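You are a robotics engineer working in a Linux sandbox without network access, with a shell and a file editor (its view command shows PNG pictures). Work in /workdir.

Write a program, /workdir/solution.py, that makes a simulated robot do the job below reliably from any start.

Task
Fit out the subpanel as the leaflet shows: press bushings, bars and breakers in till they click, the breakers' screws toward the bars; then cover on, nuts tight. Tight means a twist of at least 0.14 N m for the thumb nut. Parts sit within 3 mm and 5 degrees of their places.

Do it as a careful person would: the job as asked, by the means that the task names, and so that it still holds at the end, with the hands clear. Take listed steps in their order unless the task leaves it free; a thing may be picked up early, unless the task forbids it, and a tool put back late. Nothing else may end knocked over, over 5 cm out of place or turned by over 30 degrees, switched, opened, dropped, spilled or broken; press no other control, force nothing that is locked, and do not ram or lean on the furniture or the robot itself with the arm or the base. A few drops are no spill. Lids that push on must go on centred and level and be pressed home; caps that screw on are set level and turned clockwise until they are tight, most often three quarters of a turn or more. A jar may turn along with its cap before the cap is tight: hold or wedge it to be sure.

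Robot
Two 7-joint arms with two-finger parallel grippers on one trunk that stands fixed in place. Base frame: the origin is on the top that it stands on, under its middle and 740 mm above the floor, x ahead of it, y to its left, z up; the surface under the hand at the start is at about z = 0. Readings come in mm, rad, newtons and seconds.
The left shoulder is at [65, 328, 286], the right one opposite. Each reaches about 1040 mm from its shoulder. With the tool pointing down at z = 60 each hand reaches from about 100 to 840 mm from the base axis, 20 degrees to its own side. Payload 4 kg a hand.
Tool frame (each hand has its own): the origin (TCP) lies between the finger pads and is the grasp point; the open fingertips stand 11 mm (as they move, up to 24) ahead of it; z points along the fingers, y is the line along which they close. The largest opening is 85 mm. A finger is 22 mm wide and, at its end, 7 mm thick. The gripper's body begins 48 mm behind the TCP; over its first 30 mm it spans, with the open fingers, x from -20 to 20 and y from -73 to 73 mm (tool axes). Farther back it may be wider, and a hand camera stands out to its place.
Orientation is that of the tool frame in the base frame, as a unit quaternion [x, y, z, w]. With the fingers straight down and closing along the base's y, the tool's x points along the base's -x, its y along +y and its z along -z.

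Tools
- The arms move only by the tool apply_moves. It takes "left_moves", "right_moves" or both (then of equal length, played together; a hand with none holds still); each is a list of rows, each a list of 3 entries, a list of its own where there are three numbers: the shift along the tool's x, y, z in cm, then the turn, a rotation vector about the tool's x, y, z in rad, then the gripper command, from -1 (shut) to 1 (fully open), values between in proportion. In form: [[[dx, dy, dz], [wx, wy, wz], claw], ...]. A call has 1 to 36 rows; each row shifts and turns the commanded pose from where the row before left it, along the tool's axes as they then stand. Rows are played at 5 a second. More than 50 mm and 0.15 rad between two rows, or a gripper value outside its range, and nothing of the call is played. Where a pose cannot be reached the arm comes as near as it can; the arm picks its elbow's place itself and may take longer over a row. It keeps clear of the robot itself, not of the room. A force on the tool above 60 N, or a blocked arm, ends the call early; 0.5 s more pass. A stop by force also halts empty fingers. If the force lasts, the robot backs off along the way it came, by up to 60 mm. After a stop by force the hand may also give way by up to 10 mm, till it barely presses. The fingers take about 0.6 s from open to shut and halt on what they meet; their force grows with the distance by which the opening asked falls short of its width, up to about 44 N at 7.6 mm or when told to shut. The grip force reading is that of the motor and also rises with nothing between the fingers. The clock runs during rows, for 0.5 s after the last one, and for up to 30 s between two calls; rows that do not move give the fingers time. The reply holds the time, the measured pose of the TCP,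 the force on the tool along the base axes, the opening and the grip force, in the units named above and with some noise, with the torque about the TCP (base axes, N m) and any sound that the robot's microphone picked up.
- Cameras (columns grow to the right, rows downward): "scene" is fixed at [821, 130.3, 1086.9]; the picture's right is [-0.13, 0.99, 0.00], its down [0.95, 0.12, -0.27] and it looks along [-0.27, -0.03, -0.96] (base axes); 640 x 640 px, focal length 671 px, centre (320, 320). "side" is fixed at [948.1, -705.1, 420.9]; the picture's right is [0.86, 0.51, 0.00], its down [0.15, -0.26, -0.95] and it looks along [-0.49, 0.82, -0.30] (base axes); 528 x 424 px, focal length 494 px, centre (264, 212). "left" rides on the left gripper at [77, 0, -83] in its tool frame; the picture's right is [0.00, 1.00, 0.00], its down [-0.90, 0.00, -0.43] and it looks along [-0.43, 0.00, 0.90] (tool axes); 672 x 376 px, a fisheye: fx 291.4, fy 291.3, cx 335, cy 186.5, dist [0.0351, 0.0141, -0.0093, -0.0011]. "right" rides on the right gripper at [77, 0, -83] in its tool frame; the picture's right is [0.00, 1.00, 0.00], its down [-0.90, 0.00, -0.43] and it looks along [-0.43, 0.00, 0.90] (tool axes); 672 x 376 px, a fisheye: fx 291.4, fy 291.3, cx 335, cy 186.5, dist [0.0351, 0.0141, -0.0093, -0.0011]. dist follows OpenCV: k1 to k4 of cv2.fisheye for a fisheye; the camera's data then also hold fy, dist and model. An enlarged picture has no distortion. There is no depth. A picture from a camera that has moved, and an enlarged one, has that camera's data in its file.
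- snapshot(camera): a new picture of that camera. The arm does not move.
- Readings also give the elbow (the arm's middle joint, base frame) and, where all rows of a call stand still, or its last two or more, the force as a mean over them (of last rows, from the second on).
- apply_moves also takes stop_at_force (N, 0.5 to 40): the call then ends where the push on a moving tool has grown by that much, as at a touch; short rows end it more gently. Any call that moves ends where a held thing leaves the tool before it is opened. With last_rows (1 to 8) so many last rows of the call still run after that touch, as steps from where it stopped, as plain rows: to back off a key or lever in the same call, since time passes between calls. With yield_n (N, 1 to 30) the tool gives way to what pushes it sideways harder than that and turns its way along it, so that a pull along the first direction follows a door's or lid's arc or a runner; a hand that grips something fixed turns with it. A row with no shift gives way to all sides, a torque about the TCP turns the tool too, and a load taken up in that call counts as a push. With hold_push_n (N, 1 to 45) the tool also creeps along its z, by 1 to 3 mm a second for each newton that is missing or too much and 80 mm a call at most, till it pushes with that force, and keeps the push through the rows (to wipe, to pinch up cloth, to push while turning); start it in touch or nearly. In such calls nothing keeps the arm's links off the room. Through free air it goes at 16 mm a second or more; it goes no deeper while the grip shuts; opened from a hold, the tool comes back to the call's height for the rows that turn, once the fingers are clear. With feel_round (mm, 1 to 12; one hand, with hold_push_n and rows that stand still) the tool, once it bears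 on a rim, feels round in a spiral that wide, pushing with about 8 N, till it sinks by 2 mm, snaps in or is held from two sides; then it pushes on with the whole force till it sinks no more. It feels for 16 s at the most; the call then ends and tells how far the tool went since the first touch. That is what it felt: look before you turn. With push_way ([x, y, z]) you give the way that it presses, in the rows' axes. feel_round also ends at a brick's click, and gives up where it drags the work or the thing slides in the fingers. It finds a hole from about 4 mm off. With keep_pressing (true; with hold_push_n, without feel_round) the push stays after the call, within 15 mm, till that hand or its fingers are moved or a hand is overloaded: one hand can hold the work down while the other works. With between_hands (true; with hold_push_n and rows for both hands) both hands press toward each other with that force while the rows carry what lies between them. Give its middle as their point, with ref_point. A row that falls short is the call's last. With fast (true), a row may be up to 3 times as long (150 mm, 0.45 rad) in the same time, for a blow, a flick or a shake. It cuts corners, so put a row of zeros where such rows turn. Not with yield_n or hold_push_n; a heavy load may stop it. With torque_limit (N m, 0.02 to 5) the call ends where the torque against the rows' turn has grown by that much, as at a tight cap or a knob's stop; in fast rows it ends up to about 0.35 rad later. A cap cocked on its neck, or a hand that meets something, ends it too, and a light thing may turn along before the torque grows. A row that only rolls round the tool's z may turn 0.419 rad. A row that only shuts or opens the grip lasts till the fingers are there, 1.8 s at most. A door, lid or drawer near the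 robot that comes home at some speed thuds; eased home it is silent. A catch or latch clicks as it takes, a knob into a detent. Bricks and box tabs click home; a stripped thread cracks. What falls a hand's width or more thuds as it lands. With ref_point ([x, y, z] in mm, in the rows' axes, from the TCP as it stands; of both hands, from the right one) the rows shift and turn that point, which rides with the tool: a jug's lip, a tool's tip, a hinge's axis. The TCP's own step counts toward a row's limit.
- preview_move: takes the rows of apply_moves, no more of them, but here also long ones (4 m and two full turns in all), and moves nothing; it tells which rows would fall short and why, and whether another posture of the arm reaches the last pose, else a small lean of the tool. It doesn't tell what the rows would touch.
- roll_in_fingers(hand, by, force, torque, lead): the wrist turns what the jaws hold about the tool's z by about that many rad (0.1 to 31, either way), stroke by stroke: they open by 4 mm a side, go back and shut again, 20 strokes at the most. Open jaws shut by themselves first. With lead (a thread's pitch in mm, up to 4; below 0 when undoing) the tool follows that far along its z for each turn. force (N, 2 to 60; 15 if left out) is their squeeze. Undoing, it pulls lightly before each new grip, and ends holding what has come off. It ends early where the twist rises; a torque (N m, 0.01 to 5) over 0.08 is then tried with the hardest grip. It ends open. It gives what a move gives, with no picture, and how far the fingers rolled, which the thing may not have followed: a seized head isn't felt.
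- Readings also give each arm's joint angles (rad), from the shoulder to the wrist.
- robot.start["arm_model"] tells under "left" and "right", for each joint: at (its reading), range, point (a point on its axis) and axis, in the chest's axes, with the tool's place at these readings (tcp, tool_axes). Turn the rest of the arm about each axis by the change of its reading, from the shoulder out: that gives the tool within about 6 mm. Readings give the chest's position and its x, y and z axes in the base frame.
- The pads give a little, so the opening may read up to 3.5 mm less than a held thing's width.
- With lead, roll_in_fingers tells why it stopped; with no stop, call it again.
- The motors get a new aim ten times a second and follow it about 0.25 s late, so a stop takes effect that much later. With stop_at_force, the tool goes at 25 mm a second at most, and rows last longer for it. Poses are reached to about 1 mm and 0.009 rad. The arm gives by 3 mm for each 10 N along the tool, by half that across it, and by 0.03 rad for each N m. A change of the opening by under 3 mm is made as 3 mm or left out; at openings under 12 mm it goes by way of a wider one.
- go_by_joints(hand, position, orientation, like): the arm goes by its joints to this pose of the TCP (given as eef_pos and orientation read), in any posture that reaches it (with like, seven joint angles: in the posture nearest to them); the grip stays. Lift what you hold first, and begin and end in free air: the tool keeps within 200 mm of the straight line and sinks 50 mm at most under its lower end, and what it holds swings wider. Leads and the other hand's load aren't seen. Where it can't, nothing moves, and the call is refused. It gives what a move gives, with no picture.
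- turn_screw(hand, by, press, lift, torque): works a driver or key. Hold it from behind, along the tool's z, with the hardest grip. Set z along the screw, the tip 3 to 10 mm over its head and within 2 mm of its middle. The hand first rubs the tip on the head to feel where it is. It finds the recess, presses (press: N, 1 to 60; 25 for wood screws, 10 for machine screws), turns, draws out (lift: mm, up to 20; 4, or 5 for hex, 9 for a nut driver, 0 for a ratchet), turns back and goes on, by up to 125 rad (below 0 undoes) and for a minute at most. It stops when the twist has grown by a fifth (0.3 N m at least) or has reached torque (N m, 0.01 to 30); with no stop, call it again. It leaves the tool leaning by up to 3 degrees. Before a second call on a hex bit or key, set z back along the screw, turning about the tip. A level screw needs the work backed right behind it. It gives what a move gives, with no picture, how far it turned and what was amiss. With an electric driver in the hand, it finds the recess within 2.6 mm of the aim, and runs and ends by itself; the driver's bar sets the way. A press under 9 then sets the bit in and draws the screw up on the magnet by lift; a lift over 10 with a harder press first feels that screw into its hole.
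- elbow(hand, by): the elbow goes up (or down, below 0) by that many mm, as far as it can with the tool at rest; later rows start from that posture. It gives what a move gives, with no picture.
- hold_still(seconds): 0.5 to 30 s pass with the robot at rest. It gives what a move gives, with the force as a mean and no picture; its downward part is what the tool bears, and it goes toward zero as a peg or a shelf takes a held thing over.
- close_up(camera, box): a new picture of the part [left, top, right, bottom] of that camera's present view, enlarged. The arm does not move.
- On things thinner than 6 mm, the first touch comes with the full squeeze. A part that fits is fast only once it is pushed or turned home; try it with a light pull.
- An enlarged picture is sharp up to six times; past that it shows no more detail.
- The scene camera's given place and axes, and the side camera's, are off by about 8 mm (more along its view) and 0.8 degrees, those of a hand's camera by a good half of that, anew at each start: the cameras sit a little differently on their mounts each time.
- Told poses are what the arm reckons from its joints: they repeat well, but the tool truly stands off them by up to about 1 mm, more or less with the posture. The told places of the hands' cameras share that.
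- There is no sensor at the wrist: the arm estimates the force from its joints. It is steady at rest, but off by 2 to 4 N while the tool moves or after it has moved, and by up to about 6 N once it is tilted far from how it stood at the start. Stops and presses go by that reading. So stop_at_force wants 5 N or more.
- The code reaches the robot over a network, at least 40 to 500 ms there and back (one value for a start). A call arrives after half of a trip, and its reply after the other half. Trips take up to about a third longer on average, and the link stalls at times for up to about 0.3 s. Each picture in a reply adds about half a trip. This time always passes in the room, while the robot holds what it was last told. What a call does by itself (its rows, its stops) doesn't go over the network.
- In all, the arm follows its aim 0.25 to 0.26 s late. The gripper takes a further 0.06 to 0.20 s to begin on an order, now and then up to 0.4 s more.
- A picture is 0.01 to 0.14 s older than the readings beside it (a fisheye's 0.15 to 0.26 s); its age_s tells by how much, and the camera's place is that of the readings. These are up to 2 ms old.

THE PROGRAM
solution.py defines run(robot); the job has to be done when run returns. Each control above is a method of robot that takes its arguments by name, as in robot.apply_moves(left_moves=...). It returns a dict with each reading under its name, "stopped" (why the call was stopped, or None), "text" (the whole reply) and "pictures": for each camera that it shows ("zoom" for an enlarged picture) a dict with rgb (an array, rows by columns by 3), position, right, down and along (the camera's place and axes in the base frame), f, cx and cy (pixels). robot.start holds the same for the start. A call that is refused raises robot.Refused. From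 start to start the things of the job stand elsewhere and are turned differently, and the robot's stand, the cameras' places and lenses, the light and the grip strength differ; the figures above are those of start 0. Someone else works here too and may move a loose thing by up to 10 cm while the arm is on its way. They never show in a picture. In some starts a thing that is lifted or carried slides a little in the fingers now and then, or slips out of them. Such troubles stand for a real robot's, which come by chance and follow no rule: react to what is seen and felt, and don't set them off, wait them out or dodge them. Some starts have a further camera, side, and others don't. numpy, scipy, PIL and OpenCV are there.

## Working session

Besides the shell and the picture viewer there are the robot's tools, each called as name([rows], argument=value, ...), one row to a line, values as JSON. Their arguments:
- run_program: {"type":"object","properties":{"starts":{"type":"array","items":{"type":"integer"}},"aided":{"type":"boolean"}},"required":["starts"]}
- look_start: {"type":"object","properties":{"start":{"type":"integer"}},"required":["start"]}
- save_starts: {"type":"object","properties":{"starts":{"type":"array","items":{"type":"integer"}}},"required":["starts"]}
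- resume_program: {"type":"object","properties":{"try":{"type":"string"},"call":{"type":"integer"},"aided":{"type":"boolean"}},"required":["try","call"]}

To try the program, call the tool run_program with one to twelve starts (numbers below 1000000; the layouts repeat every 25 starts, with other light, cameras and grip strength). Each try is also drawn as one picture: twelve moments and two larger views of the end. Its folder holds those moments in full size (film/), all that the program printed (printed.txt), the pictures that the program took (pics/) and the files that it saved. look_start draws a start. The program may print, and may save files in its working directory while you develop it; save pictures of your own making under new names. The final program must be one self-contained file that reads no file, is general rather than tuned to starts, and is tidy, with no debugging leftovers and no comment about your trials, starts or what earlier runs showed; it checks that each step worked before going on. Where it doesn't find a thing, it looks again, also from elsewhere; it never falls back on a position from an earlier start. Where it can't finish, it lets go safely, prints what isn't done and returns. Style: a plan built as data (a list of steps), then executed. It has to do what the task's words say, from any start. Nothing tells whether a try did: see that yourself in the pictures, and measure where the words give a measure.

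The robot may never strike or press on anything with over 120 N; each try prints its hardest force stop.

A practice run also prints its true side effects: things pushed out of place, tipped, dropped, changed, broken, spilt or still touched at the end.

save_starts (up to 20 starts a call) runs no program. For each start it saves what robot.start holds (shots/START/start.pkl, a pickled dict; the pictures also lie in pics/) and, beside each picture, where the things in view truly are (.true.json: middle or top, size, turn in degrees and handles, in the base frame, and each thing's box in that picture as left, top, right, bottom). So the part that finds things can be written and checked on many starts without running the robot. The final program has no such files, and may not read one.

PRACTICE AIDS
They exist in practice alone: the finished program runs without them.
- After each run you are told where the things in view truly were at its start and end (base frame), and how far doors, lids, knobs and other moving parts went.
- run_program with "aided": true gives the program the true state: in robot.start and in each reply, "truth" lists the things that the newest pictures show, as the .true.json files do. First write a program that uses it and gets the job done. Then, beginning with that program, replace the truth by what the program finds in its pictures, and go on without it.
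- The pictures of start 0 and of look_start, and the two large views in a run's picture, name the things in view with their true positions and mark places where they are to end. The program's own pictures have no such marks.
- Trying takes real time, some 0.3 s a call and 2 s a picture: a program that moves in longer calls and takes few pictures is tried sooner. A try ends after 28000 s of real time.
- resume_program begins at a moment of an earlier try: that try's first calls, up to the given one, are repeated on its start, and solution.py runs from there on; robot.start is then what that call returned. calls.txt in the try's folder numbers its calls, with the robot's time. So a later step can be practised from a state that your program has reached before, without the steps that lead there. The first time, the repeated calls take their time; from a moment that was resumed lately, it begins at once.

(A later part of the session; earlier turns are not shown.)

```bash
cd /workdir; ls; ls dev dev/src; wc -l dev/src/*.py
```

```text
dev
pics
runs
shots
solution.py
start0
dev:
a.png
b.png
base.py
boxfit.pkl
brief.sh
build.py
c.png
cal0.py
cal1.py
cat.py
d5.pkl
d6.pkl
e1.py
e2.py
e3.py
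e4.py
e5.py
e6.py
fake.py
fbox.py
fitdims.py
fparts.py
fparts2.py
g.py
inhand.pkl
kin0.py
lib.py
m0.png
m1.pkl
m12.png
m18.png
m24.png
m6.png
mont.py
o1.txt
o2.txt
prep.py
prof.py
r10.sh
rect.py
rf.sh
rp.py
show.py
src
src_021b
src_022
sub.py
t1.py
t10.py
t11.py
t12.py
t13.py
t14.py
t15.py
t16.py
t17.py
t18.py
t19.py
t2.py
t20.py
t21.py
t22.py
t23.py
t24.py
t25.py
t26.py
t27.py
t28.py
t29.py
t3.py
t30.py
t31.py
t32.py
t33.py
t34.py
t35.py
t36.py
t37.py
t38.py
t39.py
t4.py
t40.py
t41.py
t42.py
t43.py
t44.py
t45.py
t46.py
t47.py
t48.py
t49.py
t5.py
t6.py
t7.py
t8.py
t9.py
t_gxz.png
t_gy10.png
t_gy25.png
t_gy47.png
t_gy85.png
touch.pkl
tr.py
v0.pkl
x1.py
x2.py
x3.py
x4.py
x5.py
x6.py
x_common.py
x_cut.py
x_dev.py
x_drop.py

dev/src:
a_geom.py
b_shapes.py
c_vision.py
d_arms.py
e_cameras.py
f_finding.py
g_world.py
h_planning.py
i_job.py
   241 dev/src/a_geom.py
   266 dev/src/b_shapes.py
   276 dev/src/c_vision.py
   248 dev/src/d_arms.py
    59 dev/src/e_cameras.py
   234 dev/src/f_finding.py
   257 dev/src/g_world.py
   267 dev/src/h_planning.py
   568 dev/src/i_job.py
  2416 total
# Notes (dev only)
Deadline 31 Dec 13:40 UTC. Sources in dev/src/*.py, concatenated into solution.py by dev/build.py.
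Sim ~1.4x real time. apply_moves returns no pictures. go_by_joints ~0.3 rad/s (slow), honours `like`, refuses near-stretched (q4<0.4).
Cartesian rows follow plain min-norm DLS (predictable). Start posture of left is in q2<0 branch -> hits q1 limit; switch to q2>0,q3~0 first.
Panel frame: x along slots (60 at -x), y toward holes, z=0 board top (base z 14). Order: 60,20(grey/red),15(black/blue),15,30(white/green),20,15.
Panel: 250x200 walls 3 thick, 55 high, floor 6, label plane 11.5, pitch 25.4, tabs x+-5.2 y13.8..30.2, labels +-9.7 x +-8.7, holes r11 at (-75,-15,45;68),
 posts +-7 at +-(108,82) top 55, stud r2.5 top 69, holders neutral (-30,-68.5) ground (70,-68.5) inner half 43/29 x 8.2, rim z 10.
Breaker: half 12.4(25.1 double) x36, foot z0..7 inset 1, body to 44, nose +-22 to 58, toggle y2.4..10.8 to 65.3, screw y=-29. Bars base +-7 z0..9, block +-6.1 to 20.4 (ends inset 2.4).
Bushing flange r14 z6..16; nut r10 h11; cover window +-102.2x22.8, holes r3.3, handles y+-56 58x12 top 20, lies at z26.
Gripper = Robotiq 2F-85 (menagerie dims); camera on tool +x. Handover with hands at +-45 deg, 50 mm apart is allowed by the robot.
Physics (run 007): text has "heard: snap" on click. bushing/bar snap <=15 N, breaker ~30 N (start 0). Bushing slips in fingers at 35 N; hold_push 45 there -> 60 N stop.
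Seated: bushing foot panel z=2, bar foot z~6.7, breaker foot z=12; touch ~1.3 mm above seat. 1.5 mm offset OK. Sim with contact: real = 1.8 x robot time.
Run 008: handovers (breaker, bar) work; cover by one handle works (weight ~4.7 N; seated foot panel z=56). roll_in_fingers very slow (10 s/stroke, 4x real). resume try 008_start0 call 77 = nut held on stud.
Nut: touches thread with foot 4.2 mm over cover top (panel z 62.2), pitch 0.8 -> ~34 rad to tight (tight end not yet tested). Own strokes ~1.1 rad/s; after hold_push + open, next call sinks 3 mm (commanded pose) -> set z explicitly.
run_program runs starts in PARALLEL (>=4). Reply costs ~1.1k tokens/start + printed tail -> log to file, print little.
```

```bash
cd /workdir/dev/src; cat a_geom.py b_shapes.py
```

```text
"""Fits out the subpanel: bushings, bars, breakers, cover, thumb nuts.

Parts are found by fitting their known shapes to the edges in the pictures.  A part that lies on
its side is turned upright by passing it from one hand to the other.  Units: mm, rad, N.
"""
from dataclasses import dataclass, field
from functools import cached_property, lru_cache, partial
from itertools import product

import cv2
import numpy as np
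from scipy.optimize import least_squares
from scipy.spatial.transform import Rotation

X, Y, Z = np.eye(3)
DEG = np.pi / 180
FINGERS_DOWN = np.diag([-1.0, 1.0, -1.0])


# ---------------------------------------------------------------- geometry

def turn(vector):
    return cv2.Rodrigues(np.asarray(vector, float))[0]


def turn_of(matrix):
    return Rotation.from_matrix(matrix[:3, :3]).as_rotvec()


def pose(place=(0, 0, 0), axes=None):
    out = np.eye(4)
    out[:3, 3] = place
    if axes is not None:
        out[:3, :3] = axes
    return out


def spin(vector):
    return pose(axes=turn(vector))


def inverse(frame):
    return pose(-frame[:3, :3].T @ frame[:3, 3], frame[:3, :3].T)


def carry(frame, points):
    return np.asarray(points, float) @ frame[:3, :3].T + frame[:3, 3]


def shifted(frame, by):
    return pose(by) @ frame


def raised(frame, height):
    return shifted(frame, Z * (height - frame[2, 3]))


def as_frame(six):
    return pose(six[:3], turn(six[3:]))


def as_six(frame):
    return np.r_[frame[:3, 3], turn_of(frame)]


def unit(vectors):
    return vectors / (np.linalg.norm(vectors, axis=-1, keepdims=True) + 1e-12)


def gap(a, b):
    """Distance and angle between two frames."""
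    cosine = (np.trace(a[:3, :3].T @ b[:3, :3]) - 1) / 2
    return np.linalg.norm(a[:3, 3] - b[:3, 3]), np.arccos(np.clip(cosine, -1, 1))


def swing_between(a, b):
    """The least turn that brings one direction onto another."""
    axis = np.cross(a, b)
    return unit(axis) * np.arctan2(np.linalg.norm(axis), a @ b)


def heading(vector):
    return np.arctan2(vector[1], vector[0])


def rectangle(x0, x1, y0, y1, z, inset=0.0):
    x0, x1, y0, y1 = x0 + inset, x1 - inset, y0 + inset, y1 - inset
    return np.array([[x0, y0, z], [x1, y0, z], [x1, y1, z], [x0, y1, z]], float)


def circle(x, y, radius, z, count=20):
    angles = np.arange(count) * 2 * np.pi / count
    return np.c_[x + radius * np.cos(angles), y + radius * np.sin(angles), np.full(count, z)]


def ball(centre, radius):
    return centre + radius * np.r_[np.eye(3), -np.eye(3)]


def backed(tool, by):
    return tool @ pose(-Z * by)


def tilt_of(tool):
    """How far the fingers point from straight down."""
    return np.arccos(np.clip(-tool[2, 2], -1, 1))


class Shape:
    """Convex solids with sample points on their edges and on their coloured faces."""

    def __init__(self, spacing=2.5):
        self.spacing = spacing
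        self.solids, self.boxes, self.corners = [], [], []
        self._edges, self._patches = [], []

    def edge(self, a, b, left, right, smooth=False):
        count = max(1, int(np.linalg.norm(b - a) / self.spacing + 0.37))
        for share in (np.arange(count) + 0.5) / count:
            self._edges.append(np.r_[a + share * (b - a), unit(b - a), left, right, smooth])

    def outline(self, ring, normal=Z):
        for a, b in zip(ring, np.roll(ring, -1, 0)):
            self.edge(a, b, normal, normal)
        return self

    def paint(self, label, low, high, normal):
        """Marks a face by four points within it."""
        low, high = np.array(low, float), np.array(high, float)
        for shares in ((0.25, 0.25, 0.25), (0.25, 0.75, 0.75), (0.75, 0.25, 0.75), (0.75, 0.75, 0.25)):
            self._patches.append((label, np.r_[low + shares * (high - low), normal]))
        return self

    def paint_box(self, label, low, high):
        for axis, (side, corner) in product(range(3), ((-1, low), (1, high))):
            flat = np.arange(3) == axis
            self.paint(label, np.where(flat, corner, low), np.where(flat, corner, high), side * flat)
        return self

    def loft(self, rings, edges=True, foot=True):
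        """A convex solid through level rings, listed from the bottom up."""
        rings = np.array(rings)
        ahead = np.roll(rings, -1, 1)
        sides = unit(np.cross((ahead - rings)[:-1], rings[1:] - rings[:-1]))
        count = rings.shape[1]
        normals = np.r_[sides.reshape(-1, 3), [-Z, Z]]
        points = np.r_[rings[:-1].reshape(-1, 3), rings[[0, -1], 0]]
        self.solids.append(np.c_[normals, (normals * points).sum(1)])
        self.corners.append(rings.reshape(-1, 3))
        self.boxes.append((rings.min((0, 1)), rings.max((0, 1))))
        if edges:
            faces = np.r_[np.tile(-Z, (1, count, 1)), sides, np.tile(Z, (1, count, 1))]
            for level, k in product(range(len(rings)), range(count)):
                if level or foot:
                    self.edge(rings[level, k], ahead[level, k], faces[level, k], faces[level + 1, k])
                if level and rings[level, k, 2] - rings[level - 1, k, 2] > self.spacing:
                    self.edge(rings[level - 1, k], rings[level, k], sides[level - 1, k - 1],
                              sides[level - 1, k], count > 4)
        return self

    def block(self, x0, x1, y0, y1, z0, z1, below=0.0, above=0.0, **options):
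        levels = [(z0, below)] + [(z0 + below, 0)] * bool(below) + [(z1 - above, 0)] * bool(above)
        return self.loft([rectangle(x0, x1, y0, y1, *level) for level in levels + [(z1, above)]], **options)

    def drum(self, x, y, radius, z0, z1, above=0.0, **options):
        levels = [(radius, z0)] + [(radius, z1 - above)] * bool(above) + [(radius - above, z1)]
        return self.loft([circle(x, y, *level) for level in levels], **options)

    def sink_top(self, by):
        """Lets edges show that lie this far below the top of the last solid."""
        self.solids[-1][-1, 3] -= by
        return self

    def done(self):
        table = np.array(self._edges).reshape(-1, 13)
        self.points, self.tangents, self.left, self.right = (table[:, k:k + 3] for k in (0, 3, 6, 9))
        self.smooth = table[:, 12] > 0
        self.labels = np.array([label for label, _ in self._patches])
        self.patches = np.array([row for _, row in self._patches]).reshape(-1, 6)
        self.corners = np.concatenate(self.corners)
        self.centres, self.halves = np.mean(self.boxes, 1), np.ptp(self.boxes, axis=1) / 2
        self.low, self.high = self.corners.min(0), self.corners.max(0)
        self.middle, self.radius = (self.low + self.high) / 2, np.linalg.norm(self.high - self.low) / 2
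        self.grain = 1.0 if self.radius < 80 else max(1.6, self.radius / 100)
        return self

    def hides(self, frame, eye, points, margin=0.0):
        """Which of the points cannot be seen from the eye because this shape stands in the way."""
        back = inverse(frame)
        start, rays = carry(back, points), carry(back, eye) - carry(back, points)
        lengths = np.linalg.norm(rays, axis=1)
        rays /= lengths[:, None]
        hidden = np.zeros(len(start), bool)
        near = np.flatnonzero(np.linalg.norm(np.cross(self.middle - start, rays), axis=1) < self.radius + margin)
        for planes in self.solids if len(near) else ():
            room = planes[:, 3] + margin - 0.15 - start[near] @ planes[:, :3].T
            rate = rays[near] @ planes[:, :3].T + 1e-12
            enter = np.where(rate < 0, room / rate, 0).max(1)
            leave = np.where(rate > 0, room / rate, np.inf).min(1)
            hidden[near] |= (np.maximum(enter, 0) < leave) & (enter < lengths[near])
        return hidden

    def edges_seen_from(self, eye):
        sight = unit(eye - self.points)
        left, right = (self.left * sight).sum(1), (self.right * sight).sum(1)
        facing = np.where(self.smooth, left * right < 0, np.maximum(left, right) > 0.03)
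        index = np.flatnonzero(facing & (np.abs((self.tangents * sight).sum(1)) < 0.95))
        return index[~self.hides(np.eye(4), eye, self.points[index])]

    def blocks(self, frame):
        """The boxes round the solids, as rows of centre, half sizes and axes."""
        rows = np.empty((len(self.boxes), 15))
        rows[:, :3], rows[:, 3:6], rows[:, 6:] = carry(frame, self.centres), self.halves, frame[:3, :3].ravel()
        return rows


def outside(points, blocks):
    """For each block and point, how far the point lies outside the block along the block's three axes."""
    return np.abs((points - blocks[:, None, :3]) @ blocks[:, 6:].reshape(-1, 3, 3)) - blocks[:, None, 3:6]


def distances(one, other, beyond=30.0):
    """For each block of `one`, a lower bound of its distance from `other`; below zero they overlap."""
    out = np.full(len(one), float(beyond))
    radii, middle = np.sqrt((one[:, 3:6] ** 2).sum(1)) + beyond, one[:, :3].mean(0)
    other = other[outside(middle, other).max((1, 2)) < (np.sqrt(((one[:, :3] - middle) ** 2).sum(1)) + radii).max()]
    k, i = np.nonzero((np.maximum(outside(one[:, :3], other), 0) ** 2).sum(2) < radii ** 2)
    one, other = one[i], other[k]
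    a, b = one[:, 6:].reshape(-1, 3, 3), other[:, 6:].reshape(-1, 3, 3)
    rows_a, rows_b = a.transpose(0, 2, 1), b.transpose(0, 2, 1)

    def parted(axes, pairs):
        spans = np.abs(axes @ a[pairs]) @ one[pairs, 3:6, None] + np.abs(axes @ b[pairs]) @ other[pairs, 3:6, None]
        return (np.abs(axes @ (other[pairs, :3] - one[pairs, :3])[..., None]) - spans).max((1, 2), initial=-np.inf)

    found = parted(np.concatenate([rows_a, rows_b], 1), slice(None))
    close = np.flatnonzero(found < beyond)
    crossed = np.cross(rows_a[close, :, None], rows_b[close, None]).reshape(-1, 9, 3)
    found[close] = np.maximum(found[close], parted(unit(crossed + 1e-6 * rows_a[close, :1]), close))
    np.minimum.at(out, i, found)
    return out
# ---------------------------------------------------------------- the things of the job
# Panel frame: x along the row of slots, y toward the cable holes, z up from the board it stands on.

BOARD_TOP, PITCH, FLOOR, SLOT_FLOOR, RIM = 14.0, 25.4, 6.7, 12.2, 56.0
HOLES = [(x, 68.0) for x in (-75.0, -15.0, 45.0)]
STUDS = [(108.0, 82.0), (-108.0, -82.0)]
HOLDERS = {"neutral bar": (-30.0, -68.7), "ground bar": (70.0, -68.7)}
CLEATS = [(-138, -126, -30, 30), (126, 138, -30, 30), (-30, 30, -113, -101), (-30, 30, 101, 113),
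          (-331, -323, -120, 80), (-181, -173, -120, 80)]


def slot_x(number):
    return (number - 4.5) * PITCH


def panel_shape():
    shape = Shape(3.0)
    for x in map(slot_x, range(1, 9)):
        shape.outline(rectangle(x - 5.2, x + 5.2, 13.8, 30.2, SLOT_FLOOR))
        shape.paint("mark", (x - 5, 14, SLOT_FLOOR), (x + 5, 30, SLOT_FLOOR), Z)
        shape.outline(rectangle(x - 9.7, x + 9.7, -8.7, 8.7, SLOT_FLOOR))
    shape.outline(rectangle(-125, 125, -100, 100, RIM)).outline(rectangle(-122, 122, -97, 97, RIM))
    for side in (1, -1):
        shape.block(*sorted((side * 122, side * 125)), -100, 100, 0, RIM, edges=False)
        shape.block(-125, 125, *sorted((side * 97, side * 100)), 0, RIM, edges=False)
    for x, y in STUDS:
        shape.block(x - 7, x + 7, y - 7, y + 7, FLOOR, RIM, foot=False).drum(x, y, 2.5, RIM, 69.5, edges=False)
    for x, y in HOLES:
        shape.outline(circle(x, y, 11, FLOOR))
    return shape.block(-107.5, 107.5, -39.3, 39.3, FLOOR, SLOT_FLOOR, edges=False).block(
        -125, 125, -100, 100, 0, FLOOR, edges=False).done()


def breaker_shape(poles):
    half, toggle = 12.7 * poles - 0.6, 12.7 * poles - 7.8
    shape = Shape()
    shape.block(0.7 - half, half - 0.7, -35, 35, 0, 6.5, below=1.6).block(-half, half, -35.7, 35.7, 6.5, 43.6)
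    shape.block(-half, half, -21.8, 21.8, 43.6, 57.9, above=1.4).block(-toggle, toggle, 2.2, 10.6, 57.9, 65.3)
    for x in (np.arange(poles) - (poles - 1) / 2) * PITCH:
        shape.outline(circle(x, -29, 5.2, 44.6, 12))
        shape.outline(rectangle(x - 5.1, x + 5.1, 20, 34.7, -36.2)[:, [0, 2, 1]], -Y)
        shape.paint("metal", (x - 5, -36.2, 20), (x + 5, -36.2, 34), -Y)
        shape.paint("metal", (x - 4.5, -33.5, 44.6), (x + 4.5, -24.5, 44.6), Z)
    shape.paint_box("mark", (-toggle, 2.4, 58), (toggle, 10.8, 65.3))
    for side in (1, -1):
        shape.paint("body", (side * half, -36, 0), (side * half, 36, 44), side * X)
        shape.paint("body", (-half, side * 12, 58), (half, side * 22, 58), Z)
    return shape.paint("body", (-half, 36, 7), (half, 36, 44), Y).done()


def bar_shape(half, screws, pitch):
    shape = Shape(2.0)
    shape.block(-half, half, -7, 7, 0, 9, below=1.2).block(2.4 - half, half - 2.4, -6.1, 6.1, 9, 20.6)
    for x in (np.arange(screws) - (screws - 1) / 2) * pitch:
        shape.outline(circle(x, 0, 3, 21, 8))
        for side in (1, -1):
            shape.outline(circle(x, 14.5, 2, side * 6.2, 6)[:, [0, 2, 1]], side * Y)
    for side in (1, -1):
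        shape.paint("body", (-half, side * 6.1, 9), (half, side * 6.1, 12), side * Y)
        shape.paint("body", (side * (half - 2.4), -6, 9), (side * (half - 2.4), 6, 20), side * X)
        shape.paint("body", (-half, side * 3.5, 20.6), (half, side * 6, 20.6), Z)
    return shape.paint_box("mark", (-half, -7, 0), (half, 7, 9)).done()


def painted_round(shape, radius, z0, z1):
    for way in (X, Y, -X, -Y):
        across = 0.4 * radius * np.cross(way, Z)
        shape.paint("body", radius * way - across + z0 * Z, radius * way + across + z1 * Z, way)
    return shape


def bushing_shape():
    shape = Shape().drum(0, 0, 10.6, 0, 5.8).drum(0, 0, 14.2, 5.8, 16, above=0.6).sink_top(1.6)
    shape.outline(circle(0, 0, 8.6, 16)).outline(circle(0, 0, 7, 14.4)).outline(circle(0, 0, 7, 0), -Z)
    shape.paint("body", (-15.4, -15.4, 16), (15.4, 15.4, 16), Z).paint("body", (-12.4, -12.4, 0), (12.4, 12.4, 0), -Z)
    return painted_round(shape, 14.3, 6, 16).done()


def nut_shape():
    shape = Shape().drum(0, 0, 10.2, 0, 11)
    for z, way in ((11, Z), (0, -Z)):
        shape.outline(circle(0, 0, 3.7, z, 10), way).paint("body", (-10, -10, z), (10, 10, z), way)
    return painted_round(shape, 10.3, 0, 11).done()


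def cover_shape():
    shape = Shape(4.0).outline(rectangle(-125, 125, -100, 100, 2)).outline(rectangle(-102.2, 102.2, -22.8, 22.8, 2))
    for side, (x, y) in zip((1, -1), STUDS):
        shape.block(-125, 125, *sorted((side * 22.8, side * 100)), 0, 2, edges=False)
        shape.block(*sorted((side * 102.2, side * 125)), -22.8, 22.8, 0, 2, edges=False)
        shape.block(-29, 29, side * 56 - 6, side * 56 + 6, 2, 20, above=1.2).outline(circle(x, y, 3.3, 2, 8))
        shape.paint("body", (-125, side * 70, 2), (125, side * 100, 2), Z)
    return shape.done()


def leaflet_shape():
    shape = Shape(8.0).block(-210, 210, 0, 316, -3, 0, edges=False).outline(rectangle(-210, 210, 0, 316, 0))
    for side, label in ((1, "right"), (-1, "left")):
        shape.paint("body", (side * 200, 0, 0), (side * 206, 160, 0), Z)
        shape.paint(label, (side * 216, 0, 0), (side * 232, 160, 0), Z)
    return shape.paint("front", (-300, -12, 0), (300, -8, 0), Z).done()


def tray_shape():
    ring = np.concatenate([np.array([[60, 55, 0], [55, 60, 0]]) @ turn(Z * k * np.pi / 2).T for k in range(4)])
    shape = Shape(4.0).loft([0.93 * ring, ring + Z * 26])
    return shape.paint("body", (-90, -90, 26), (90, 90, 26), Z).done()


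def bench_shape():
    """The table, the board, and the cleats on it that hold the panel and carry the cover."""
    shape = Shape(200.0).block(-900, 900, -400, 900, -60, -BOARD_TOP).block(-360, 360, -220, 120, -BOARD_TOP, 0)
    for span in CLEATS:
        shape.block(*span, 0, 12)
    return shape.done()


def bench_edges():
    """The board's sides, the table's front and the cleats."""
    spans = [(-360, 360, y, y + 0.1) for y in (-220, 120)] + [(x, x + 0.1, -220, 120) for x in (-360, 360)]
    boxes = [(*span, -BOARD_TOP, 0) for span in spans + [(-700, 700, -500, -262)]] + [(*span, 0, 12) for span in CLEATS]
    return [Shape(1e3).block(*box).done() for box in boxes]


def fingertip(opening):
    """How far the fingertips stand ahead of the TCP."""
    return np.sqrt(57.5 ** 2 - (opening / 2 - 5.7) ** 2) - 33


def pads_shape():
    """The edges of the wide open finger pads that the hand's own camera sees; their corners are rounded."""
    shape, tip = Shape(1.5), fingertip(85)
    for side in (1, -1):
        face, seam, back = side * np.array([42.7, 44.1, 49.3])
        shape.block(-9, 9, *sorted((face + 2 * side, face + 3 * side)), tip - 20, tip - 10, edges=False)
        for ends in (((11, seam, -36), (11, seam, -5)), ((11, back, -20), (11, back, -5)),
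                     ((-11, face, -30), (-11, face, -5)), ((-6, face, 0), (6, face, 0)),
                     ((9.5, face, -1.5), (9.5, back, -1.5)), ((11, seam, -37.5), (11, back, -37.5))):
            shape.edge(*(np.array(ends) + Z * tip), X, X)
    return shape.done()


@lru_cache(None)
def hand_shape(opening, with_wrist=True):
    shape, tip, face = Shape(), fingertip(opening), opening / 2
    finger = [(11, face, face + 7.5, tip - 38, tip), (11, face + 7.5, face + 13, tip - 42, tip - 4),
              (19.5, 0.4 * face + 4, face + 17, tip - 62, tip - 37), (13.5, face + 6, face + 23, tip - 50, tip - 41),
              (13.5, face + 6, face + 31, tip - 62, tip - 45), (20, 0, 73, -100, min(tip - 62, -48))]
    for side, (x, y0, y1, z0, z1) in product((1, -1), finger):
        shape.block(-x, x, *sorted((side * y0, side * y1)), z0, z1, edges=False)
    shape.block(-20, 20, -30, 30, -80, -48, edges=False)
    if with_wrist:
        for box in ((-60, 46, -46, 46, -130, -72), (62, 105, -20, 20, -118, -76),
                    (-48, 95, -52, 52, -190, -130), (-50, 50, -50, 50, -350, -190)):
            shape.block(*box, edges=False)
    return shape.done()


@dataclass(eq=False)
class Clamp:
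    """Two faces that the fingers can take, the point between them, and how far the tips may pass that point."""
    axis: np.ndarray
    width: float
    centre: tuple
    depth: float
    seats: bool = False


def breaker_clamps(half):
    clamps = [Clamp(Y, 44, (x, 0, 51), 6, True) for x in (0, 2.5)]
    for x in (half - 10, 10 - half):
        clamps += [Clamp(Y, 72, (x, 0, 22), 10), Clamp(Z, 58, (x, -12, 29), 8)]
        clamps += [Clamp(Z, 44, (x, y, 22), 8) for y in (-35, 35)]
    return clamps + [Clamp(X, 2 * half, (0, y, 29), 10) for y in (-22, 0, 22)]


def round_clamps(width, middle, depth, height):
    clamps = [Clamp(axis, width, (0, 0, middle), depth, True) for axis in (X, Y)]
    return clamps + [Clamp(Z, height, (0, 0, height / 2), depth)]


def nut_clamps():
    return round_clamps(20.4, 7, 2.5, 11) + [Clamp(axis, 20.4, (0, 0, z), 2.5) for axis in (X, Y) for z in (3.3, 7.7)]


def bar_clamps(half):
    clamps = [Clamp(Y, 12.2, (x, 0, 15), 4, True) for x in (0, -8, 8)]
    if half < 38:
        clamps.append(Clamp(X, 2 * half, (0, 0, 7), 4))
    for x in (half - 9, 0, 9 - half):
        clamps += [Clamp(Z, 21, (x, 0, 10.5), 4), Clamp(Y, 14, (x, 0, 5), 4)]
    return clamps + [Clamp(Y, 12.2, (x, 0, 15), 4) for x in (half - 12, 12 - half)]


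@dataclass(eq=False)
class Kind:
    """A sort of thing.

    rests: the ways it comes to lie, the upright one first, each with the turn after which it repeats.
    turns: how many turns about its z leave it the same.  leans: whether it often lies tilted on something.
    reversible: whether it looks the same upside down.
    """
    name: str
    shape: Shape
    colours: dict
    rests: list
    count: int = 1
    clamps: list = field(default_factory=list)
    turns: int = 1
    leans: bool = False
    reversible: bool = False

    @property
    def small(self):
        return self.shape.radius < 80

    @property
    def round(self):
        return self.turns > 2

    @cached_property
    def symmetries(self):
        return [spin(Z * FULL * k / self.turns) for k in range(self.turns)]

    @cached_property
    def flip(self):
        return pose(2 * self.shape.middle, turn(X * np.pi))

    @cached_property
    def aliases(self):
        """The turns that leave it the same and bring other sides to the fingers."""
        return self.symmetries[:max(1, self.turns // 2)]


def breaker(name, shape, body, toggle, count):
    rests = [(UPRIGHT, FULL), (turn(Y * np.pi / 2), FULL), (turn(-Y * np.pi / 2), FULL)]
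    return Kind(name, shape, {"body": body, "mark": toggle, "metal": "brass"}, rests, count,
                breaker_clamps(shape.high[0]), leans=True)


def bar(name, shape, body, base):
    return Kind(name, shape, {"body": body, "mark": base}, [(UPRIGHT, np.pi), (turn(X * 94 * DEG), FULL)], 1,
                bar_clamps(shape.high[0]), 2, True)


UPRIGHT, FULL = np.eye(3), 2 * np.pi
ROUND_RESTS = [(UPRIGHT, 0.01), (turn(X * np.pi), 0.01)] + [(turn(way * np.pi / 2), FULL) for way in (X, Y, -X, -Y)]
BENCH, BENCH_EDGES, PADS, SINGLE = bench_shape(), bench_edges(), pads_shape(), breaker_shape(1)
STUD = Shape(1.0).drum(0, 0, 2.5, 0, 10, foot=False).done()
PANEL = Kind("panel", panel_shape(), {"mark": "coral"}, [(UPRIGHT, FULL)])
KINDS = {kind.name: kind for kind in (
    Kind("bushing", bushing_shape(), {"body": "coral"}, ROUND_RESTS, 3,
         round_clamps(28, 11, 4, 16) + [Clamp(Y, 21, (0, 0, 2), 3)], 24),
    Kind("nut", nut_shape(), {"body": "silver"}, ROUND_RESTS, 2, nut_clamps(), 24, reversible=True),
    bar("neutral bar", bar_shape(42, 9, 8.5), "silver", "white"),
    bar("ground bar", bar_shape(28, 6, 8.0), "brass", "green"),
    breaker("60 A breaker", breaker_shape(2), "black", "orange", 1),
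    breaker("30 A breaker", SINGLE, "white", "green", 1),
    breaker("20 A breaker", SINGLE, "grey", "red", 2),
    breaker("15 A breaker", SINGLE, "black", "blue", 3),
    Kind("cover", cover_shape(), {"body": "grey"}, [(UPRIGHT, np.pi)], 1,
         [Clamp(Y, 12, (0, y, 11), 7.5, True) for y in (-56, 56)], 2, True),
    Kind("leaflet", leaflet_shape(), {"body": "white", "left": "dull", "right": "dull", "front": "dull"},
         [(turn(-Z * 0.3) @ turn(X * 57 * DEG), 0.6)]),
    Kind("tray", tray_shape(), {"body": "red"}, [(UPRIGHT, np.pi / 2)]))}
COVER, NUT, LEAFLET = KINDS["cover"], KINDS["nut"], KINDS["leaflet"]
```

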